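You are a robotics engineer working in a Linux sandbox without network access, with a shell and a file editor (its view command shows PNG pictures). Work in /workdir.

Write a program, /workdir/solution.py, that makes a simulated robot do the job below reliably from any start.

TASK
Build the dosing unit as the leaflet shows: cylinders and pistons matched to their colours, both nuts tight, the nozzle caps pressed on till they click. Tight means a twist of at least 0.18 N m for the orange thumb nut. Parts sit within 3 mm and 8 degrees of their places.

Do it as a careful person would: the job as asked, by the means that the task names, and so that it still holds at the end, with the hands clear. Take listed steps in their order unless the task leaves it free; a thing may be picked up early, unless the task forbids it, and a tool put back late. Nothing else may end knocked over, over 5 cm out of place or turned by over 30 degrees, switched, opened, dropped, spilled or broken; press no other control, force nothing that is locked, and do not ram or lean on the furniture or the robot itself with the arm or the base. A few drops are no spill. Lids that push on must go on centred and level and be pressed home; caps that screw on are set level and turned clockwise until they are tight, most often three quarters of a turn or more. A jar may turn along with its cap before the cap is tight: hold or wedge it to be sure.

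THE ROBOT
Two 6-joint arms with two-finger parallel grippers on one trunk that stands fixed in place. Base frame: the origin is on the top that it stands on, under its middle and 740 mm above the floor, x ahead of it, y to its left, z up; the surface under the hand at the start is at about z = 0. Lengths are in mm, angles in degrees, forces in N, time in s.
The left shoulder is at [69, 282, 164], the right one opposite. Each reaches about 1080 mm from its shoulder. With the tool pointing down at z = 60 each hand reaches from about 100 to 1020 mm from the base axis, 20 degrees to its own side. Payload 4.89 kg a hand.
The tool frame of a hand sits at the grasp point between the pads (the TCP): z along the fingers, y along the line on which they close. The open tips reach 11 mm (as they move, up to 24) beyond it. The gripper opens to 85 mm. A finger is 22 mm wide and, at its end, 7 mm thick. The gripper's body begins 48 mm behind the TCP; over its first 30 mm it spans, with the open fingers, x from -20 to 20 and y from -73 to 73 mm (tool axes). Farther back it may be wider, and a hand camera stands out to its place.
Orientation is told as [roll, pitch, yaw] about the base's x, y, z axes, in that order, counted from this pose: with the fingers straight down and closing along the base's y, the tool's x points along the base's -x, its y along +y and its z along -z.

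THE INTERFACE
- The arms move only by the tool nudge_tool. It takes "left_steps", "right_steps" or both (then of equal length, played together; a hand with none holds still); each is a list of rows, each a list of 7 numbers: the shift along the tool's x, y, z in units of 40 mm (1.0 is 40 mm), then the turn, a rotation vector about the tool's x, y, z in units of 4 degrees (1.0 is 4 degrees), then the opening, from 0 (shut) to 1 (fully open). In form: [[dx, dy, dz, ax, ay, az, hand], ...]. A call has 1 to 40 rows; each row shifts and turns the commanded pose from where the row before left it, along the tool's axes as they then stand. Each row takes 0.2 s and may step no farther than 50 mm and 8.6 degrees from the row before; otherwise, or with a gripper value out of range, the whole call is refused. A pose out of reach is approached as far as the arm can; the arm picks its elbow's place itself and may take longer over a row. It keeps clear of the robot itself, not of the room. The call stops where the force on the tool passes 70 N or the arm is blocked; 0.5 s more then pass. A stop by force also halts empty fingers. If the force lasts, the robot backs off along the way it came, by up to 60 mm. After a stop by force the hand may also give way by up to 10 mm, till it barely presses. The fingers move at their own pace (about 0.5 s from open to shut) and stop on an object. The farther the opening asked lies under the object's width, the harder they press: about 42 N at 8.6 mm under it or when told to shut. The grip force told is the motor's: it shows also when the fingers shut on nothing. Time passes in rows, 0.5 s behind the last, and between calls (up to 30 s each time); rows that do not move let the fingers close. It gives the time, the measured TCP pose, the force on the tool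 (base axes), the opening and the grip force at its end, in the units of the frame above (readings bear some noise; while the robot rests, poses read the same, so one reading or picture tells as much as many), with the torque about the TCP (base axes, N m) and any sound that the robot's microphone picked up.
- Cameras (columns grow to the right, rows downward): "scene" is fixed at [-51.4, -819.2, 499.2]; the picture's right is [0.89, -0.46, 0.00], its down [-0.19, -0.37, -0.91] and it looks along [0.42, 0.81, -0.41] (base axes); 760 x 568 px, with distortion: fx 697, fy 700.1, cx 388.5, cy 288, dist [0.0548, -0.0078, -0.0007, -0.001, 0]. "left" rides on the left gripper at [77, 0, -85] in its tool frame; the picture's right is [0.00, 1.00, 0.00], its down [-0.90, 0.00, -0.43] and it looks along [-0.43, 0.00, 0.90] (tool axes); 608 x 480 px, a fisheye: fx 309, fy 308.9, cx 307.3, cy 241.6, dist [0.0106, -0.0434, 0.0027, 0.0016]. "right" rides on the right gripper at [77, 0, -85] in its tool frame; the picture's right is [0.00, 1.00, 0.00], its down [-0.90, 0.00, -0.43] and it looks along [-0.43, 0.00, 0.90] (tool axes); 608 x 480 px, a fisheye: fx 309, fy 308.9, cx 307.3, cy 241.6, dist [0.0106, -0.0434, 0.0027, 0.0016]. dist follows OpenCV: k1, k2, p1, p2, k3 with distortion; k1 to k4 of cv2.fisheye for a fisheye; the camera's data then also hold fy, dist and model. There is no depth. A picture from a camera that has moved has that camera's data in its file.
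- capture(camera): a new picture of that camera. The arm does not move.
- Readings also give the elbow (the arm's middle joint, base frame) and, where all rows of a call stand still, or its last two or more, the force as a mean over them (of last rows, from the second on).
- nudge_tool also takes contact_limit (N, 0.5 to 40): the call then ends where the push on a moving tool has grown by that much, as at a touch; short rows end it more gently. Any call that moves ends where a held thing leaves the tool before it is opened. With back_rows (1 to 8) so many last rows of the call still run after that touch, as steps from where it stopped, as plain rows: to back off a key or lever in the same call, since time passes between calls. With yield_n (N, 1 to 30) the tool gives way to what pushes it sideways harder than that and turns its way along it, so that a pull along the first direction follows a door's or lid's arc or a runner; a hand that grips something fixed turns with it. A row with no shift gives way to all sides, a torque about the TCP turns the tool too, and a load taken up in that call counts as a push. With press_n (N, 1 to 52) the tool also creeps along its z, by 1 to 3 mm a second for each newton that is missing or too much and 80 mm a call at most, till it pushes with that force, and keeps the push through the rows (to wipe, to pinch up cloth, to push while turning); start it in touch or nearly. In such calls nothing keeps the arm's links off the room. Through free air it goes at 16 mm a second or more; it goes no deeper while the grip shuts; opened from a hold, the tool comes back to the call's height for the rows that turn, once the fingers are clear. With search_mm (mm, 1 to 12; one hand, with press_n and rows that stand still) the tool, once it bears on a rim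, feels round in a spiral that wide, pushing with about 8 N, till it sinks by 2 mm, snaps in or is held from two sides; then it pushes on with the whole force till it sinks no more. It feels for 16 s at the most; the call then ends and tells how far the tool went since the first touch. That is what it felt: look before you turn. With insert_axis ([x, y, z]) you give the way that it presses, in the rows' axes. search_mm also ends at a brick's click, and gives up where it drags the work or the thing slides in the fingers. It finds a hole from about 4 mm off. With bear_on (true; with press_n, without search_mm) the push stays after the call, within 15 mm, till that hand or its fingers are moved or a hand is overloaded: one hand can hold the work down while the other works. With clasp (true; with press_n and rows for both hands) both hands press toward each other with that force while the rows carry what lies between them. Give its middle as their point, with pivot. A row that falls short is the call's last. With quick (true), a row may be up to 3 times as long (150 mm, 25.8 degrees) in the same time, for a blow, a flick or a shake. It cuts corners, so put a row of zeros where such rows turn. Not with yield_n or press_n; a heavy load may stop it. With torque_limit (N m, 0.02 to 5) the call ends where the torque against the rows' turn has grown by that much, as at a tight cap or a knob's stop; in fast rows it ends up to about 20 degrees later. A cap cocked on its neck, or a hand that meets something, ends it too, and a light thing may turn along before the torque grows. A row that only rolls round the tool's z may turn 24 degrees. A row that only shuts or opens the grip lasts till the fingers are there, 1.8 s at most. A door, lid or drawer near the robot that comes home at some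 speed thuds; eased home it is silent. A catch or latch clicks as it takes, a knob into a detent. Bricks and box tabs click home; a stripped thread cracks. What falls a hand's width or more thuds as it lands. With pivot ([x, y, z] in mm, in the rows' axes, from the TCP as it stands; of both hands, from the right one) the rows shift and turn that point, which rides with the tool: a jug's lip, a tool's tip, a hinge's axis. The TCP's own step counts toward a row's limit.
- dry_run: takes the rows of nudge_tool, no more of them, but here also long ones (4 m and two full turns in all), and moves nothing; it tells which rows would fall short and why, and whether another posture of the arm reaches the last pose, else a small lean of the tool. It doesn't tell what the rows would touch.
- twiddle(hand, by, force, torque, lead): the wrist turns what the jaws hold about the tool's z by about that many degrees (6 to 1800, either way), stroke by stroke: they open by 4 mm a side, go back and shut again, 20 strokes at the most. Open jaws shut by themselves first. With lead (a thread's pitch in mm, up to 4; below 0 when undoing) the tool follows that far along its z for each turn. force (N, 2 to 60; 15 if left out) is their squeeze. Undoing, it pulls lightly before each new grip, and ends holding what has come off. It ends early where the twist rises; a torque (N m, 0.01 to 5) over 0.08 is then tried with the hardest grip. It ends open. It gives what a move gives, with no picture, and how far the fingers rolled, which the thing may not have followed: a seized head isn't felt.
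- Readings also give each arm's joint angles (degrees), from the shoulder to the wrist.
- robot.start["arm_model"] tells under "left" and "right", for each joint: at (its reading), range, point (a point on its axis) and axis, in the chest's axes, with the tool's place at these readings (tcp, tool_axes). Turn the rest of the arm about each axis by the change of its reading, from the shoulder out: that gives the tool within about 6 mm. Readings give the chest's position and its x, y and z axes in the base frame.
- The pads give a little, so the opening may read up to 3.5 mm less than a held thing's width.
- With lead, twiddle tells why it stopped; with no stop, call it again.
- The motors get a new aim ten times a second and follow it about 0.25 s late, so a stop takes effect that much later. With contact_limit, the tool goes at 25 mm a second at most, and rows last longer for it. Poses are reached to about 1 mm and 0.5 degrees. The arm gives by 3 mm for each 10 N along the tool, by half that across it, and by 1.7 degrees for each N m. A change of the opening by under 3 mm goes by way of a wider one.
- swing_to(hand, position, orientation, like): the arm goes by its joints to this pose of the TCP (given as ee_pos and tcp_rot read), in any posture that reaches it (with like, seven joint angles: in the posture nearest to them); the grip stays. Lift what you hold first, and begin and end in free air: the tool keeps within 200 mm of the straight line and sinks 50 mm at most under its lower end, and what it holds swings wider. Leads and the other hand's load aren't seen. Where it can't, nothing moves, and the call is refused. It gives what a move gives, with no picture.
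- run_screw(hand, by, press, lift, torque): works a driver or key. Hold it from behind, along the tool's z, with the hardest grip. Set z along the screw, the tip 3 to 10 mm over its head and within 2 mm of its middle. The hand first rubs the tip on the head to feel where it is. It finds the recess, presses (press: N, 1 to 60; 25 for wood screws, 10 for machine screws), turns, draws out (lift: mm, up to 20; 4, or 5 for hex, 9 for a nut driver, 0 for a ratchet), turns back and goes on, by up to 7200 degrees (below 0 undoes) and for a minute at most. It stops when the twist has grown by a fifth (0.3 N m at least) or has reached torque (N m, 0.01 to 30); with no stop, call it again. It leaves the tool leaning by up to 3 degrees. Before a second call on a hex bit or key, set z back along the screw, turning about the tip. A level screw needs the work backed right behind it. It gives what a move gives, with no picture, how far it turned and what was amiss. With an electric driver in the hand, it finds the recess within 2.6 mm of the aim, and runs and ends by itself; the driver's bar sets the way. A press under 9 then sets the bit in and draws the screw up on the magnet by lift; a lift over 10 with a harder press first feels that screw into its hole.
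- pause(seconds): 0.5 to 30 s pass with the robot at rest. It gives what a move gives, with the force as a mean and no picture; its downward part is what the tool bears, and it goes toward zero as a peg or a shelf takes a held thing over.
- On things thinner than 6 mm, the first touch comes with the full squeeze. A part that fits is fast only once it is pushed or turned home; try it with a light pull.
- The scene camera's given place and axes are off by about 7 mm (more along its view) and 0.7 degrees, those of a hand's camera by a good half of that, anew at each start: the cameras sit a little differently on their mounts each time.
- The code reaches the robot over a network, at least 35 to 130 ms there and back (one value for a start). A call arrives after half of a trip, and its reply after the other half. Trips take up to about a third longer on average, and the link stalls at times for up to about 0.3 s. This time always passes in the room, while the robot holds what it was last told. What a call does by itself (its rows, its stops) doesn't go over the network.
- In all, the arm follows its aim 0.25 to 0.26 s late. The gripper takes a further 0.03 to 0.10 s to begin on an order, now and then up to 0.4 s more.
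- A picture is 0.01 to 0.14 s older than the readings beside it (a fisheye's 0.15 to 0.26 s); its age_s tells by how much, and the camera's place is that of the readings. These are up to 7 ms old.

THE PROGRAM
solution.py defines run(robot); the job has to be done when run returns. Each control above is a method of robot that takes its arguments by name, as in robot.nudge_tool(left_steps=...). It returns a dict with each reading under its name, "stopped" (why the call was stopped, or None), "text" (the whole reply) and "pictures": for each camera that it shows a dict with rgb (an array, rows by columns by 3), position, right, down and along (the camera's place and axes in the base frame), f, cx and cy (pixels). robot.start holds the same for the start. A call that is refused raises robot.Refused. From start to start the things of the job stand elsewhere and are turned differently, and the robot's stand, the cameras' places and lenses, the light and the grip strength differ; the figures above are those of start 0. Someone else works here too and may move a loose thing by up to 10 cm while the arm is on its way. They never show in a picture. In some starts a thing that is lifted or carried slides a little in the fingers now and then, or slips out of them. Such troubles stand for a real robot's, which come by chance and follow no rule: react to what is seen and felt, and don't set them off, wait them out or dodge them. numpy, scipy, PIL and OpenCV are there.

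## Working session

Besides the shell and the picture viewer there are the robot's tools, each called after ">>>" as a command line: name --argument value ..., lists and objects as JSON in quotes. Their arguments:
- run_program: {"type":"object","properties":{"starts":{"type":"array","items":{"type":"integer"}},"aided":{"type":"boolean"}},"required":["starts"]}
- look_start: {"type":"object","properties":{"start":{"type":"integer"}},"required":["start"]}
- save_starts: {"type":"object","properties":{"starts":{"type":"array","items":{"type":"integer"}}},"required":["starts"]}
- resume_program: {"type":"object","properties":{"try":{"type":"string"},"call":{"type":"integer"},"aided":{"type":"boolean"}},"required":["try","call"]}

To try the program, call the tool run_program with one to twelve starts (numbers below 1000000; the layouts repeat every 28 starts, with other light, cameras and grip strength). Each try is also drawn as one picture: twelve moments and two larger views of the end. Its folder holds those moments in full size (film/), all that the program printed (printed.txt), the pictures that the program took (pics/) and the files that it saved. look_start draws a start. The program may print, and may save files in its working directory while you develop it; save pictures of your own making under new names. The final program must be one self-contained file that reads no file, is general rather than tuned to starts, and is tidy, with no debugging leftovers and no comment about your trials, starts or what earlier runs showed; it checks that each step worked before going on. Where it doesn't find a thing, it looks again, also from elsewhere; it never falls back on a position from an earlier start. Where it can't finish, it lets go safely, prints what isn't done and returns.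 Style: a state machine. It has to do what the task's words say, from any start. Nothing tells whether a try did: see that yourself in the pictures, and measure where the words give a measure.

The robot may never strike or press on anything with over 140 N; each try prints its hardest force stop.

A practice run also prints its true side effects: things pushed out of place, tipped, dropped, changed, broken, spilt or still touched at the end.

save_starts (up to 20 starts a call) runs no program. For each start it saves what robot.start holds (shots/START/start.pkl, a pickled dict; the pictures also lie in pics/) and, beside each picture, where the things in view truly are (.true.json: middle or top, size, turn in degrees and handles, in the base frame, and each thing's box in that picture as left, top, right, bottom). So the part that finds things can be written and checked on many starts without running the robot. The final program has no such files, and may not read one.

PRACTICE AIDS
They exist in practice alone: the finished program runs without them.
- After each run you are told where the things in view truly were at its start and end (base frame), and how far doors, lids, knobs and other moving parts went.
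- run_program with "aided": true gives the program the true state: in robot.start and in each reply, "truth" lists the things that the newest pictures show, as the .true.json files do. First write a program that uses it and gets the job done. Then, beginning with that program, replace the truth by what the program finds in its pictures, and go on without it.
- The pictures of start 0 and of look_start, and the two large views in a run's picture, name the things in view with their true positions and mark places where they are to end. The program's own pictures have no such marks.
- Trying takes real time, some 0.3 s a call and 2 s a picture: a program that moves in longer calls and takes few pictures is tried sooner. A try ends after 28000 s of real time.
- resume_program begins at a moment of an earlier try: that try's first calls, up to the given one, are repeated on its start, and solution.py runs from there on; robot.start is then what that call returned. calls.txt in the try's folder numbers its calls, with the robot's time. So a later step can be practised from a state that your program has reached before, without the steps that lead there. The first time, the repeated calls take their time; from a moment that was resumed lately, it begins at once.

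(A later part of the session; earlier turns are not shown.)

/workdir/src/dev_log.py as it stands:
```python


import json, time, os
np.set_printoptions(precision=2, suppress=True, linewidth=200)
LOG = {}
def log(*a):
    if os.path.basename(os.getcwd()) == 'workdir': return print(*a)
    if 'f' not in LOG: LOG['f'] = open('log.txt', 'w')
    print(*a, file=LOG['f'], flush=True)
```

```bash
cd /workdir && ls && wc -l src/*.py && cat build.py && cat src/m0_geometry.py src/m1_camera.py
```

```text
S.py
bases.pkl
build.py
cal007.npy
cal007_0.npy
cal007_10.npy
cal007_m1.npy
cal007_m2.npy
dv.py
fake.py
geo.py
lay.py
lib0.py
old
pics
runs
shots
solution.py
src
start0
t7.py
t_b.py
t_c.py
t_c2.py
t_d.py
t_f.py
t_h.py
t_h2.py
t_j.py
t_k.py
t_m.py
t_n.py
t_p.py
t_s.py
t_v.py
t_z.py
util.py
v
x.py
y.py
   27 src/dev_band.py
   49 src/dev_job.py
    9 src/dev_log.py
   65 src/dev_survey.py
  188 src/m0_geometry.py
  124 src/m1_camera.py
  140 src/m2_edges.py
  215 src/m3_shapes.py
  288 src/m4_finding.py
  147 src/m5_world.py
  131 src/m6_arm.py
  261 src/m7_planning.py
  373 src/m8_job.py
 2017 total
import sys,glob,re
mods=sorted(glob.glob('src/m*.py'))
def text(extra=(),dev=True):
    s=''.join(open(f).read() for f in mods+list(extra))
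    if not dev: s=''.join(l for l in s.splitlines(True) if '# DEV' not in l)
    return s
if __name__=='__main__':
    a=sys.argv[1:]
    if a and a[0]=='final': open('solution.py','w').write(text(dev=False))
    elif a and a[0]=='lib': open('S.py','w').write(text(['src/dev_log.py']))
    else: open('solution.py','w').write(text(['src/dev_log.py']+a))
"""Builds the dosing unit: cylinders, pistons, drive bar, thumb nuts, nozzles and caps.

Lengths are in mm and angles in degrees. A pose is a 4 x 4 matrix in the robot's base frame.
"""
import collections
import functools

import cv2
import numpy as np
from scipy import ndimage
from scipy.optimize import least_squares
from scipy.spatial.transform import Rotation

# ---------------------------------------------------------------- geometry

X, Y, Z = np.eye(3)
TOOL_DOWN = np.diag([-1.0, 1.0, -1.0])


def norm(v):
    return np.linalg.norm(v, axis=-1)


def unit(v):
    return v / np.maximum(norm(v), 1e-9)[..., None]


def heading(angle):
    """The level direction at this angle from the base's x."""
    return np.array([np.cos(np.radians(angle)), np.sin(np.radians(angle)), 0.0])


def bearing(v):
    return float(np.degrees(np.arctan2(v[1], v[0])))


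def angle_between(a, b):
    return float(np.degrees(np.arccos(np.clip(unit(a) @ unit(b), -1, 1))))


def rotation(vector):
    return cv2.Rodrigues(np.radians(np.asarray(vector, float)))[0]


def rotation_vector(matrix):
    return Rotation.from_matrix(matrix).as_rotvec(degrees=True)


def pose(place=(0, 0, 0), axes=np.eye(3)):
    result = np.eye(4)
    result[:3, :3], result[:3, 3] = axes, place
    return result


def inverse(frame):
    return pose(-frame[:3, :3].T @ frame[:3, 3], frame[:3, :3].T)


def carry(frame, points):
    """Points given in a frame, told in that frame's parent."""
    return np.asarray(points, float) @ frame[:3, :3].T + frame[:3, 3]


def shifted(frame, by):
    return pose(frame[:3, 3] + by, frame[:3, :3])


def pointing_down(place, yaw):
    """The tool pose with the fingers straight down and the camera looking along yaw."""
    return pose(place, rotation(Z * yaw) @ TOOL_DOWN)


def across(axis):
    """Two directions square to an axis and to each other."""
    first = unit(np.cross(axis, X if abs(axis[2]) > 0.7 else Z))
    return first, np.cross(axis, first)


def circle(centre, axis, radius, count=36):
    """Points on a circle, and the outward direction at each."""
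    first, second = across(axis)
    turn = (np.arange(count)[:, None] + 0.5) * 2 * np.pi / count
    outward = np.cos(turn) * first + np.sin(turn) * second
    return centre + radius * outward, outward


def lattice(*ranges):
    return np.stack(np.meshgrid(*ranges, indexing='ij'), -1).reshape(-1, len(ranges))


# ---------------------------------------------------------------- the arms' build

ARM_FOOT = np.array([60.0, -420.0, 164.0])  # of the right arm; the left is its mirror image
UPPER_ARM, FOREARM, WRIST_DROP, WRIST_SIDE, TOOL_LENGTH = 425.0, 392.0, 100.0, 134.0, 242.0
JOINT_LOW = np.array([-165, -90, 12, -60, 14, -171])
JOINT_HIGH = np.array([165, 107, 159, 268, 164, 171])
MIRROR = {'right': np.eye(4), 'left': np.diag([1.0, -1.0, 1.0, 1.0])}
FLANGE = np.array([[-1.0, 0, 0], [0, 0, 1], [0, 1, 0]])


def link_frames(joints):
    """Frames of the right arm at its shoulder, elbow, first wrist joint and tool."""
    swing = rotation(Z * joints[0])
    upper = swing @ rotation(Y * joints[1])
    fore = upper @ rotation(Y * joints[2])
    wrist = fore @ rotation(-Y * joints[3])
    tool = wrist @ rotation(-X * joints[4]) @ rotation(Y * joints[5]) @ FLANGE
    elbow = ARM_FOOT + UPPER_ARM * upper[:, 2]
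    hand = elbow + FOREARM * fore[:, 2]
    tcp = hand + wrist @ [WRIST_DROP, WRIST_SIDE, 0] + TOOL_LENGTH * tool[:, 2]
    return pose(ARM_FOOT, upper), pose(elbow, fore), pose(hand, wrist), pose(tcp, tool)


def tool_pose(side, joints):
    return MIRROR[side] @ link_frames(joints)[3] @ MIRROR[side]


def solve_joints(side, tool, slack=0):
    """The joint angles, elbow up, that give this tool pose; None if out of reach."""
    tool = MIRROR[side] @ tool @ MIRROR[side]
    wrist = tool[:3, 3] - TOOL_LENGTH * tool[:3, 2] - ARM_FOOT
    if norm(wrist[:2]) < WRIST_SIDE + 25:
        return None
    swing = np.arctan2(wrist[1], wrist[0]) - np.arcsin(WRIST_SIDE / norm(wrist[:2]))
    back = rotation(-Z * np.degrees(swing))
    axes = back @ tool[:3, :3]
    pitch = np.arctan2(-axes[0, 2], -axes[2, 2])
    drop = np.array([np.cos(pitch), 0, -np.sin(pitch)])
    out, _, up = back @ wrist - WRIST_DROP * drop
    bend = (out ** 2 + up ** 2 - UPPER_ARM ** 2 - FOREARM ** 2) / (2 * UPPER_ARM * FOREARM)
    if abs(bend) > 1:
        return None
    elbow = np.arccos(bend)
    lift = np.arctan2(out, up) - np.arctan2(FOREARM * np.sin(elbow), UPPER_ARM + FOREARM * bend)
    joints = np.degrees([swing, lift, elbow, lift + elbow - pitch,
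                         np.arccos(np.clip(axes[1, 2], -1, 1)),
                         np.arctan2(drop @ axes[:, 1], -drop @ axes[:, 0])])
    return joints if (joints > JOINT_LOW - slack).all() and (joints < JOINT_HIGH + slack).all() else None


def finger_reach(gap):
    """How far the fingertips reach beyond the TCP."""
    return np.sqrt(57.0 ** 2 - (gap / 2 - 6.5) ** 2) - 33.0


def beads(start, end, radius, count):
    return np.c_[np.linspace(start, end, count), np.full(count, float(radius))]


@functools.lru_cache(None)
def finger_spheres(gap):
    """The fingers and their links as spheres (x, y, z, radius) in the tool's frame."""
    pad, tip = gap / 2, finger_reach(gap)
    elbow = np.interp(gap, [0, 25, 47, 85], [58, 62, 64, 65]), np.interp(gap, [0, 25, 47, 85], [-62, -70, -75, -89])
    rows = [beads((x, pad + 0.7, tip - 0.7), (x, pad + 6.3, tip - 0.7), 0.7, 2) for x in (-10, 10)]
    for x in (-7.5, -2.5, 2.5, 7.5):
        rows.append(beads((x, pad + 3.5, tip - 3.5), (x, pad + 3.5, tip - 36), 3.6, 8))
        rows.append(beads((0.85 * x, pad + 10, tip - 8.5), (0.85 * x, pad + 10, tip - 36), 3.6, 7))
    for x in (-9, 0, 9):
        rows.append(beads((x, pad + 8, tip - 43), (x, pad + 27, tip - 48), 8, 4))
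        rows.append(beads((x, pad + 27, tip - 48), (x, *elbow), 8, 7)[1:])
    for x in (-13, 0, 13):
        rows.append(beads((x, pad + 7, tip - 50), (x, 13, -78), 8, 6))
    finger = np.concatenate(rows)
    return np.r_[finger, finger * [1, -1, 1, 1]]


PALM = np.concatenate([beads((0, -8, -68), (0, 8, -68), 22, 2), beads((0, -21, -86), (0, 21, -86), 23, 3)])
HAND_BODY = np.concatenate([
    PALM, np.c_[circle(-113 * Z, Z, 25, 8)[0], np.full(8, 17.0)],
    beads((0, 0, -138), (0, 0, -262), 46, 6),
    beads((-43, -7, -96), (-43, 7, -96), 20, 2), beads((-43, -7, -113), (-43, 7, -113), 20, 2),
    beads((77, -10, -99), (77, 10, -99), 20, 2), beads((88, -10, -94), (88, 10, -94), 20, 2),
    beads((45, 0, -121), (60, 0, -114), 12, 2)])
LINKS = (np.concatenate([beads((0, 60, 0), (0, 150, 0), 68, 3), beads((0, 138, 60), (0, 138, 370), 56, 7),
                         beads((0, -10, UPPER_ARM), (0, 150, UPPER_ARM), 70, 4)]),
         beads((0, 7, 60), (0, 7, FOREARM - 40), 50, 8),
         np.concatenate([beads((0, -20, 0), (0, WRIST_SIDE, 0), 52, 5),
                         beads((-20, WRIST_SIDE, 0), (WRIST_DROP, WRIST_SIDE, 0), 52, 4)]))


def carry_spheres(frame, spheres):
    return np.c_[carry(frame, spheres[:, :3]), spheres[:, 3]]


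def link_spheres(side, joints):
    """An arm from its shoulder to its wrist as spheres in the base frame, shoulder first."""
    return np.concatenate([carry_spheres(MIRROR[side] @ frame, link) for frame, link in zip(link_frames(joints), LINKS)])


# ---------------------------------------------------------------- cameras

CAMERA_MOUNT = pose([77.0, 0.0, -85.0], rotation(-Y * 25.5) @ rotation(Z * 90))
MAT, GREY, DARK, YELLOW, GREEN, RED, ORANGE, PURPLE, OTHER, HIDDEN = range(10)
COLOUR_NAMES = {YELLOW: 'yellow', GREEN: 'green', RED: 'red'}
MAT_TINT = np.array([0.78, 1.0, 1.19])
IMAGE_CIRCLE, PALM_ROW = 308, 410  # pixels: beyond these a picture shows nothing of the room


class Eye:
    """A hand camera: how it sits on its mount, and how it renders colour."""

    def __init__(self):
        self.correction = np.zeros(6)
        self.offsets = []
        self.mat_tint = None

    @property
    def mount(self):
        return CAMERA_MOUNT @ pose(self.correction[:3], rotation(self.correction[3:]))

    def balance(self, rgb):
        """The picture with colour cast and exposure taken out; the blue mat is the reference."""
        sample = rgb[:280:3, ::3].reshape(-1, 3).astype(float) + 1
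        sample = sample[(sample[:, 1] > 40) & (sample.max(1) < 254)]
        tints = np.log(sample / sample[:, 1:2])
        if self.mat_tint is None:
            counts, reds, blues = np.histogram2d(tints[:, 0], tints[:, 2], 80, [(-1, 1), (-1, 1)])
            counts = ndimage.gaussian_filter(counts, 1)
            peaks = np.argwhere((counts == ndimage.maximum_filter(counts, 5)) & (counts > 0.3 * counts.max()))
            red, blue = max(peaks, key=lambda peak: peak[1] - peak[0])
            self.mat_tint = np.median(tints[norm(tints - [reds[red], 0, blues[blue]]) < 0.1], axis=0)
        on_mat = norm(tints - self.mat_tint) < 0.1
        level = np.median(sample[on_mat, 1]) if on_mat.mean() > 0.05 else 120
        return rgb * (MAT_TINT / np.exp(self.mat_tint) * 120 / level).astype(np.float32)


class View:
    """One picture of a hand camera, with the place it was taken from."""

    def __init__(self, eye, picture, tool_reading, gap):
        self.eye, self.gap = eye, gap
        self.focal = np.array([picture['f'], picture['fy']])
        self.middle = np.array([picture['cx'], picture['cy']])
        self.dist = picture['dist']
        axes = np.transpose([picture['right'], picture['down'], picture['along']])
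        stated = pose(picture['position'], Rotation.from_matrix(axes).as_matrix())
        self.stated_tool = stated @ inverse(CAMERA_MOUNT)
        turn = rotation_vector(tool_reading[:3, :3] @ self.stated_tool[:3, :3].T)
        eye.offsets.append(np.r_[tool_reading[:3, 3] - self.stated_tool[:3, 3], turn])
        self.image = cv2.GaussianBlur(eye.balance(picture['rgb']), (0, 0), 0.6)
        self.labels = self.classify()
        self.slim = self.girth = None
        self.update()

    def update(self):
        """Takes over the eye's present calibration."""
        offset = np.median(self.eye.offsets, axis=0)
        self.tool = pose(self.stated_tool[:3, 3] + offset[:3],
                         rotation(offset[3:]) @ self.stated_tool[:3, :3])
        self.frame = self.tool @ self.eye.mount
        self.fingers = self.cover(carry_spheres(self.tool, finger_spheres(round(self.gap))))

    @property
    def origin(self):
        return self.frame[:3, 3]

    def lens_gain(self, off_axis):
        return 1 + sum(k * off_axis ** (2 * n + 2) for n, k in enumerate(self.dist))

    def project(self, points):
        local = (np.asarray(points, float) - self.origin) @ self.frame[:3, :3]
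        out = np.hypot(local[..., 0], local[..., 1]) + 1e-9
        off_axis = np.minimum(np.arctan2(out, local[..., 2]), 1.4)
        scale = off_axis * self.lens_gain(off_axis) / out
        return local[..., :2] * scale[..., None] * self.focal + self.middle

    def rays(self, pixels):
        flat = (np.asarray(pixels, float) - self.middle) / self.focal
        out = norm(flat) + 1e-9
        off_axis = out
        for _ in range(6):
            off_axis = out / self.lens_gain(off_axis)
        local = np.concatenate([flat * (np.sin(off_axis) / out)[..., None],
                                np.cos(off_axis)[..., None]], -1)
        return local @ self.frame[:3, :3].T

    def at_height(self, pixels, height):
        rays = self.rays(pixels)
        return self.origin + rays * ((height - self.origin[2]) / np.minimum(rays[..., 2:], -0.02))

    def labels_at(self, points, labels=None):
        """The label that each point shows with; HIDDEN if a finger is in the way."""
        pixels = np.rint(self.project(points)).astype(int)
        rows, columns = self.labels.shape
        where = np.clip(pixels[..., 1], 0, rows - 1), np.clip(pixels[..., 0], 0, columns - 1)
        beside = np.abs((points - self.tool[:3, 3]) @ self.tool[:3, 1]) > self.gap / 2 + 1
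        return np.where(self.fingers[where] & beside, HIDDEN, (self.labels if labels is None else labels)[where])

    def cover(self, spheres):
        """The pixels that some spheres cover."""
        mask = np.zeros(self.labels.shape, np.uint8)
        sizes = self.focal[0] * np.arcsin(np.minimum(spheres[:, 3] / norm(spheres[:, :3] - self.origin), 0.9))
        for pixel, size in zip(self.project(spheres[:, :3]), sizes):
            cv2.circle(mask, (int(round(pixel[0])), int(round(pixel[1]))), int(size + 2.5), 1, -1)
        return mask > 0

    def classify(self):
        """Gives each pixel the label of its colour."""
        hue, saturation, value = cv2.split(cv2.cvtColor(self.image, cv2.COLOR_RGB2HSV))
        labels = np.full(hue.shape, GREY, np.uint8)
        labels[value < 55] = DARK
        labels[(hue > 190) & (hue < 232) & (saturation > 0.19) & (value > 35)] = MAT
        labels[(hue > 190) & (hue < 232) & (saturation > 0.58) & (value > 35)] = OTHER
        vivid = (saturation > 0.3) & (value > 28)
        for label, low, high in ((RED, 0, 9), (ORANGE, 9, 33), (YELLOW, 33, 70), (GREEN, 90, 175),
                                 (PURPLE, 236, 305), (RED, 330, 361)):
            labels[vivid & (hue >= low) & (hue < high)] = label
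        rows, columns = np.indices(labels.shape)
        labels[(np.hypot(columns - self.middle[0], rows - self.middle[1]) > IMAGE_CIRCLE) | (rows > PALM_ROW)] = HIDDEN
        labels[[0, -1]] = labels[:, [0, -1]] = HIDDEN
        return labels
```

```bash
cd /workdir && cat src/m2_edges.py src/m3_shapes.py
```

```text
# ---------------------------------------------------------------- fitting models to edges

def snap_to_edges(view, points, tangents, reach):
    """Finds the picture's edge within reach pixels across each point of a model's outline.

    Gives the edges' pixels, the directions across them and a weight for each.
    """
    pixels = view.project(points)
    along = unit(view.project(points + 0.1 * tangents) - pixels)
    normals = np.stack([-along[:, 1], along[:, 0]], 1)
    steps = np.arange(-reach - 1, reach + 1.01, 0.25)
    strips = (pixels[:, None] + steps[:, None] * normals[:, None]).astype(np.float32)
    shades = cv2.remap(view.image, strips[..., 0], strips[..., 1], cv2.INTER_CUBIC,
                       borderMode=cv2.BORDER_REPLICATE)
    slope = norm(shades[:, 4:] - shades[:, :-4]) / np.sqrt(shades.mean((1, 2)).clip(0) + 5)[:, None]
    steps = steps[3:-3]
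    before, here, after = slope[:, :-2], slope[:, 1:-1], slope[:, 2:]
    peaks = np.sqrt(here) * (here >= before) * (here >= after) * np.exp(-0.7 * (steps / reach) ** 2)
    best = np.arange(len(points)), peaks.argmax(1)
    bend = np.minimum(before[best] - 2 * here[best] + after[best], -1e-6)
    offsets = steps[best[1]] + 0.125 * np.clip((before[best] - after[best]) / bend, -2, 2)
    weights = np.clip(here[best] / 0.9 - 0.2, 0, 1) * (peaks[best] > 0)
    weights *= view.labels_at(points) != HIDDEN
    return pixels + offsets[:, None] * normals, normals, weights


def fit_edges(views, outline, locate, start, doubt, reaches):
    """Adjusts some numbers till a rigid model's outline lies on the edges in the views.

    outline(view, frame) gives the points and tangents that show, in the model's frame, and
    locate(numbers) gives that frame. doubt tells how far each number may stray from its start.
    Gives the numbers, and the share of the outline that found its edge.
    """
    start = np.asarray(start, float)
    numbers, share = start, 0.0
    for reach in reaches:
        frame, found = locate(numbers), []
        for view in views:
            points, tangents = outline(view, frame)
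            shown = view.labels_at(carry(frame, points)) != HIDDEN
            if shown.any():
                edges = snap_to_edges(view, carry(frame, points[shown]), tangents[shown] @ frame[:3, :3].T, reach)
                found.append((view, points[shown], *edges))
        if not found:
            break

        def misses(trial):
            frame = locate(trial)
            return np.concatenate([((view.project(carry(frame, points)) - edges) * normals).sum(1)
                                   for view, points, edges, normals, _ in found])

        weights = np.concatenate([item[-1] for item in found])
        slack = max(0.5, reach / 4)

        def residuals(trial):
            miss = misses(trial) / slack
            return np.r_[np.sign(miss) * np.sqrt(weights * np.log1p(miss ** 2)), (trial - start) / doubt]

        numbers = least_squares(residuals, numbers, x_scale=np.minimum(doubt, 3), diff_step=None,
                                xtol=1e-4, max_nfev=15).x
        share = float(np.mean((np.abs(misses(numbers)) < 0.8) * (weights > 0.15)))
    return numbers, share


# ---------------------------------------------------------------- the unit's base

PITCH, PLATE_TOP, RING_RADIUS = 54.0, 28.2, 23.25
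POST_Y, POST_TOP, STUD_TOP = 98.0, 87.0, 104.0
RAIL_X, RAIL_TOP, RAIL_MOUTH = -68.0, 66.0, 3.7


def level_frame(x, y, z, yaw):
    return pose((x, y, z), rotation(Z * yaw))


def ring_outline(view, frame):
    rims = [circle(np.array([0, slot * PITCH, PLATE_TOP]), Z, RING_RADIUS) for slot in (-1, 0, 1)]
    points, outward = (np.concatenate(part) for part in zip(*rims))
    painted = np.isin(view.labels_at(carry(frame, points - 3 * outward)), list(COLOUR_NAMES))
    return points[painted], np.cross(Z, outward[painted])


def find_rings(view):
    """The base's x, y, z and yaw and each colour's slot, if its three rings show in the view."""
    xs, ys = np.arange(120, 760, 2.0), np.arange(-440, 440, 2.0)
    cells = lattice(xs, ys, [PLATE_TOP])
    labels = view.labels_at(cells).reshape(len(xs), len(ys))
    radius = 2 * np.hypot(*np.mgrid[-14:15, -14:15])
    ring = (radius > 17.5) & (radius < 23)
    beside = (radius < 15) | ((radius > 25) & (radius < 28))
    pattern = ring / ring.sum() - beside / beside.sum()
    centres = {}
    for colour in COLOUR_NAMES:
        match = cv2.filter2D((labels == colour).astype(np.float32), -1, pattern)
        if match.max() < 0.45:
            return None
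        centres[colour] = cells[match.argmax()]
    first, middle, last = sorted(centres, key=lambda colour: centres[colour][1])
    step = (centres[last] - centres[first]) / 2
    if abs(norm(step) - PITCH) > 5 or norm(centres[first] + step - centres[middle]) > 5:
        return None
    return np.r_[centres[middle][:2], 0, bearing(step) - 90], {first: -1, middle: 0, last: 1}


def calibrate(eye, views):
    """Finds how a camera sits on its mount from its views of the rings.

    Gives the base's frame as this arm sees it and each colour's slot, or None.
    """
    edges, slots, start = [], None, None
    for view in views:
        view.update()
        rings = find_rings(view)
        if rings is None:
            continue
        start, slots = rings
        numbers, share = fit_edges([view], ring_outline, lambda n: level_frame(*n), start, [20, 20, 20, 5], (4, 2))
        frame = level_frame(*numbers)
        points, tangents = ring_outline(view, frame)
        if share > 0.6 and len(points) > 50:
            edges.append((view, points, *snap_to_edges(view, carry(frame, points), tangents @ frame[:3, :3].T, 1.5)))
    if len(edges) < 4:
        return None

    def residuals(numbers):
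        eye.correction, (x, y, yaw, swell) = numbers[:6], numbers[6:]
        misses = []
        for view, points, pixels, normals, weights in edges:
            view.frame = view.tool @ eye.mount
            miss = view.project(carry(level_frame(x, y, 0, yaw), points)) - pixels
            misses.append(((miss * normals).sum(1) + swell) * weights)
        return np.concatenate(misses)

    numbers = least_squares(residuals, np.r_[eye.correction, start[[0, 1, 3]], 0]).x
    fit = least_squares(residuals, numbers, loss='soft_l1', f_scale=0.3)
    spread = np.median(np.abs(residuals(fit.x)))
    log(len(edges), fit.x, spread)  # DEV
    return (level_frame(*fit.x[6:8], 0, fit.x[8]), slots) if spread < 0.5 else None


# ---------------------------------------------------------------- the parts' shapes

PAINT, OUTSIDE = 10, 11  # in a shape's portrait: its own colour, and what lies round it


def axial_frame(foot, axis):
    return pose(foot, np.transpose([*across(unit(axis)), unit(axis)]))


def box(frame, low, high):
    """A solid: its frame at its middle, its half sizes, and whether it is round."""
    low, high = np.array(low, float), np.array(high, float)
    return frame @ pose((low + high) / 2), (high - low) / 2, False


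def pillar(frame, x, y, low, high, radius):
    return frame @ pose((x, y, (low + high) / 2)), np.array([radius, radius, (high - low) / 2]), True


def pierce(starts, ways, radius):
    """How far rays go till they enter and leave an endless cylinder round z."""
    square = (ways[..., :2] ** 2).sum(-1) + 1e-12
    nearest = -(starts[..., :2] * ways[..., :2]).sum(-1) / square
    room = nearest ** 2 - ((starts[..., :2] ** 2).sum(-1) - radius ** 2) / square
    half = np.sign(room) * np.sqrt(np.abs(room))
    return nearest - half, nearest + half


class Solids:
    """Boxes and cylinders to keep clear of."""

    def __init__(self, solids):
        frames, self.halves, self.round = (np.array(column) for column in zip(*solids))
        self.middles, self.axes = frames[:, None, :3, 3], frames[:, :3, :3]

    def distances(self, points, which=slice(None)):
        local = np.abs((points - self.middles[which]) @ self.axes[which])
        is_round = self.round[which, None]
        local[..., 0] = np.where(is_round, np.hypot(local[..., 0], local[..., 1]), local[..., 0])
        beyond = local - self.halves[which, None]
        beyond[..., 1] = np.where(is_round, -1e3, beyond[..., 1])
        return np.sqrt((np.maximum(beyond, 0) ** 2).sum(-1)) + np.minimum(beyond.max(-1), 0)

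    def clearance(self, spheres, enough=20.0):
        """The smallest gap between some spheres and the solids, up to a gap that is enough."""
        middle = spheres[:, :3].mean(0)
        size = (norm(spheres[:, :3] - middle) + spheres[:, 3]).max()
        near = self.distances(middle[None])[:, 0] < size + enough
        return min(enough, (self.distances(spheres[:, :3], near) - spheres[:, 3]).min()) if near.any() else enough

    def cast(self, origin, rays):
        """How far each ray from a point goes till it meets a solid; inf if it meets none."""
        depth = np.full(len(rays), np.inf)
        for middle, axes, half, is_round in zip(self.middles[:, 0], self.axes, self.halves, self.round):
            room = norm(middle - origin) ** 2 - half @ half
            near = np.flatnonzero(rays @ (middle - origin) > (np.sqrt(room) if room > 0 else -np.inf))
            start, ways = (origin - middle) @ axes, rays[near] @ axes + 1e-9
            ends = (-half - start) / ways, (half - start) / ways
            enter, leave = np.minimum(*ends).max(1), np.maximum(*ends).min(1)
            if is_round:
                first, last = pierce(start, ways, half[0])
                enter, leave = np.maximum(enter, first), np.minimum(leave, last)
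            depth[near] = np.minimum(depth[near], np.where((enter < leave) & (enter > 0), enter, np.inf))
        return depth

    def hide(self, point, eye):
        """Whether a solid stands between a point and an eye."""
        return self.cast(eye, unit(point - eye)[None])[0] < norm(point - eye) - 6


class Shape:
    """A round part as a stack of discs (from, to, radius, label), counted from its lower end."""

    def __init__(self, name, discs, key, lying, face_rings=()):
        self.name, self.discs, self.face_rings = name, np.array(discs, float), face_rings
        self.length = self.discs[-1, 1]
        low, high, self.radius, _ = self.discs[key]
        self.key_height = (low + high) / 2  # the middle of the disc that it is known and held by
        self.telling = [key] if self.discs[key, 3] == PAINT else range(len(discs))  # discs that must show
        self.lying = lying  # how steeply its axis rises when it lies on its side
        self.portraits = [np.array(part) for part in zip(*map(self.portrait, range(0, 181, 10)))]
        self.spheres = np.concatenate([beads(Z * (low + inset), Z * (high - inset), 1.25 * radius, 4)
                                       for low, high, radius, _ in self.discs if high - low > 2
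                                       for inset in [min(0.7 * radius, (high - low) / 2)]])

    def solids(self, frame):
        return [pillar(frame, 0, 0, low, high, radius) for low, high, radius, _ in self.discs if high - low > 2]

    def cast(self, starts, ways, shrink=0.0):
        """How far each ray goes to the shape's skin (inf if it misses), and the disc it meets."""
        low, high, radius = (self.discs[:, k, None] for k in range(3))
        first, last = pierce(starts, ways, radius - shrink)
        rise = ways[:, 2] + 1e-9
        ends = (low + shrink - starts[:, 2]) / rise, (high - shrink - starts[:, 2]) / rise
        enter, leave = np.maximum(first, np.minimum(*ends)), np.minimum(last, np.maximum(*ends))
        enter = np.where((enter < leave) & (leave > 0), enter, np.inf)
        return enter.min(0), enter.argmin(0)

    def portrait(self, angle):
        """Points that show from this angle to the axis, the labels that they should bear, and their discs."""
        toward = rotation(Y * angle) @ Z
        side = np.arange(-45, 45.1, 0.5)
        grid = lattice(side, side)
        starts = Z * self.length / 2 + grid @ [Y, np.cross(toward, Y)] + 100 * toward
        depth, disc = self.cast(starts, np.tile(-toward, (len(starts), 1)))
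        hit = np.isfinite(depth).reshape(len(side), -1)
        gap, nearest = ndimage.distance_transform_edt(~hit, 0.5, return_indices=True)
        depth = depth.reshape(hit.shape)[tuple(nearest)].ravel()
        points = starts - depth[:, None] * toward
        labels = self.discs[disc, 3].astype(int)
        for height, radius, label in self.face_rings:
            labels[(np.abs(points[:, 2] - height) < 0.01) & (norm(points[:, :2]) < radius)] = label
        labels[~hit.ravel()] = OUTSIDE
        mirroring = (labels == GREY) & (np.abs(points[:, 1]) > 0.6 * self.discs[disc, 2])
        inside = np.flatnonzero(ndimage.binary_erosion(hit).ravel() & ~mirroring)
        weight = 1 / np.sqrt(np.bincount(disc[inside])[disc[inside]])
        picks = np.searchsorted(np.cumsum(weight) / weight.sum(), (np.arange(64) + 0.5) / 64)
        outside = np.flatnonzero((gap > 1.5) & (gap < 3.6))
        chosen = np.r_[inside[picks], outside[np.linspace(0, len(outside) - 1, 40).astype(int)]]
        return points[chosen] - Z * self.key_height, labels[chosen], np.where(hit.ravel(), disc, -1)[chosen]

    def outline(self, view, frame):
        """The rims and sides that show in a view, as points and tangents in the shape's frame."""
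        eye = carry(inverse(frame), view.origin)
        rims = {(height, radius) for low, high, radius, _ in self.discs for height in (low, high)}
        points, tangents = [], []
        for height, radius in sorted(rims) + [ring[:2] for ring in self.face_rings]:
            rim, outward = circle(Z * height, Z, radius, int(8 + 2 * radius))
            points.append(rim)
            tangents.append(np.cross(Z, outward))
        for low, high, radius, _ in self.discs:
            if norm(eye[:2]) > 1.5 * radius:
                graze = np.degrees(np.arccos(radius / norm(eye[:2])))
                heights = np.arange(low + 1.5, high - 1, 2.0)[:, None]
                for turn in (graze, -graze):
                    points.append(radius * heading(bearing(eye) + turn) + heights * Z)
                    tangents.append(np.tile(Z, (len(heights), 1)))
        points, tangents = np.concatenate(points), np.concatenate(tangents)
        shows = np.isinf(self.cast(points, unit(eye - points), 0.1)[0])
        return points[shows], tangents[shows]

    def rest_height(self, axes):
        """The height of the key point over a floor that the shape touches."""
        rise = axes[..., 2, None]
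        ends = self.discs[:, :2].ravel() - self.key_height
        return (np.repeat(self.discs[:, 2], 2) * np.sqrt(np.clip(1 - rise ** 2, 0, 1)) - ends * rise).max(-1)


CYLINDER = Shape('cylinder', [(0, 1.5, 13.5, GREY), (1.5, 28.3, 14.9, GREY), (28.3, 50, 14.9, PAINT),
                              (50, 55.8, 14.9, GREY)], 2, 0, [(55.8, 6.5, GREY)])
PISTON = Shape('piston', [(0, 1.5, 4.5, GREY), (1.5, 47, 5.9, GREY), (47, 64.2, 10.9, PAINT), (64.2, 70.3, 3.5, GREY)],
               2, 6.2)
NUT = Shape('nut', [(0, 5.6, 8, GREY), (5.6, 17.8, 13.3, PAINT)], 1, 0, [(17.8, 8.1, GREY), (17.8, 3.1, GREY)])
NOZZLE = Shape('nozzle', [(0, 34, 2, GREY), (34, 50, 7.9, GREY), (50, 59, 3.9, GREY)], 1, 0)
CAP = Shape('cap', [(0, 0.8, 7, PAINT), (0.8, 14.8, 7.8, PAINT), (14.8, 16, 6.4, PAINT)], 1, 0, [(0, 4, DARK)])


class Slab:
    """A dark block with holes (x, y, radius): it lies along its frame's y, with its underside at z = 0."""

    def __init__(self, name, half_width, half_length, thickness, holes):
        self.name, self.radius, self.half_length, self.length, self.holes = name, half_width, half_length, thickness, holes
        self.key_height = thickness / 2
        self.spheres = np.concatenate([beads((x, 5 - half_length, self.key_height), (x, half_length - 5, self.key_height), 7, 23)
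                                       for x in (6 - half_width, half_width - 6)])

    def solids(self, frame):
        return [box(frame, (-self.radius, -self.half_length, 0), (self.radius, self.half_length, self.length))]

    def outline(self, view, frame):
        eye = carry(inverse(frame), view.origin)
        points, tangents = [], []
        for outward, along, half, span in ((X, Y, self.radius, self.half_length - 7), (Y, X, self.half_length, self.radius - 4)):
            steps = np.linspace(-span, span, max(12, int(span / 3)))[:, None]
            for side in (outward, -outward):
                height = 0.3 if eye @ side > half else self.length - 0.3
                points.append(side * half + steps * along + height * Z)
                tangents.append(np.tile(along, (len(steps), 1)))
        for x, y, radius in self.holes:
            rim, outward = circle(np.array([x, y, self.length]), Z, radius, 16)
            points.append(rim)
            tangents.append(np.cross(Z, outward))
        return np.concatenate(points), np.concatenate(tangents)


BAR = Slab('drive bar', 13, 112, 8, [(0, -POST_Y, 4.2), (0, -PITCH, 6), (0, 0, 6), (0, PITCH, 6), (0, POST_Y, 4.2)])
RACK = Slab('rack', 42, 70, 28, [])
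BAR_REST = 12.0  # the height at which the bar lies at first


class Part:
    """A part of the unit. Its frame is None while nobody knows where it is."""

    def __init__(self, shape, colour, frame=None, seat=None):
        self.shape, self.colour, self.frame, self.seat = shape, colour, frame, seat
        self.seated, self.tries = False, 0
        self.failed = []  # the sides and holds that did not work with it
        self.bumps = []  # solids where the fingers met something on their way to it

    def __str__(self):
        return f'{COLOUR_NAMES[self.colour]} {self.shape.name}' if self.colour in COLOUR_NAMES else self.shape.name

    @property
    def axis(self):
        return self.frame[:3, 2]

    @property
    def key(self):
        return carry(self.frame, Z * self.shape.key_height)

    @property
    def solids(self):
        return [] if self.frame is None else self.shape.solids(self.frame)
```

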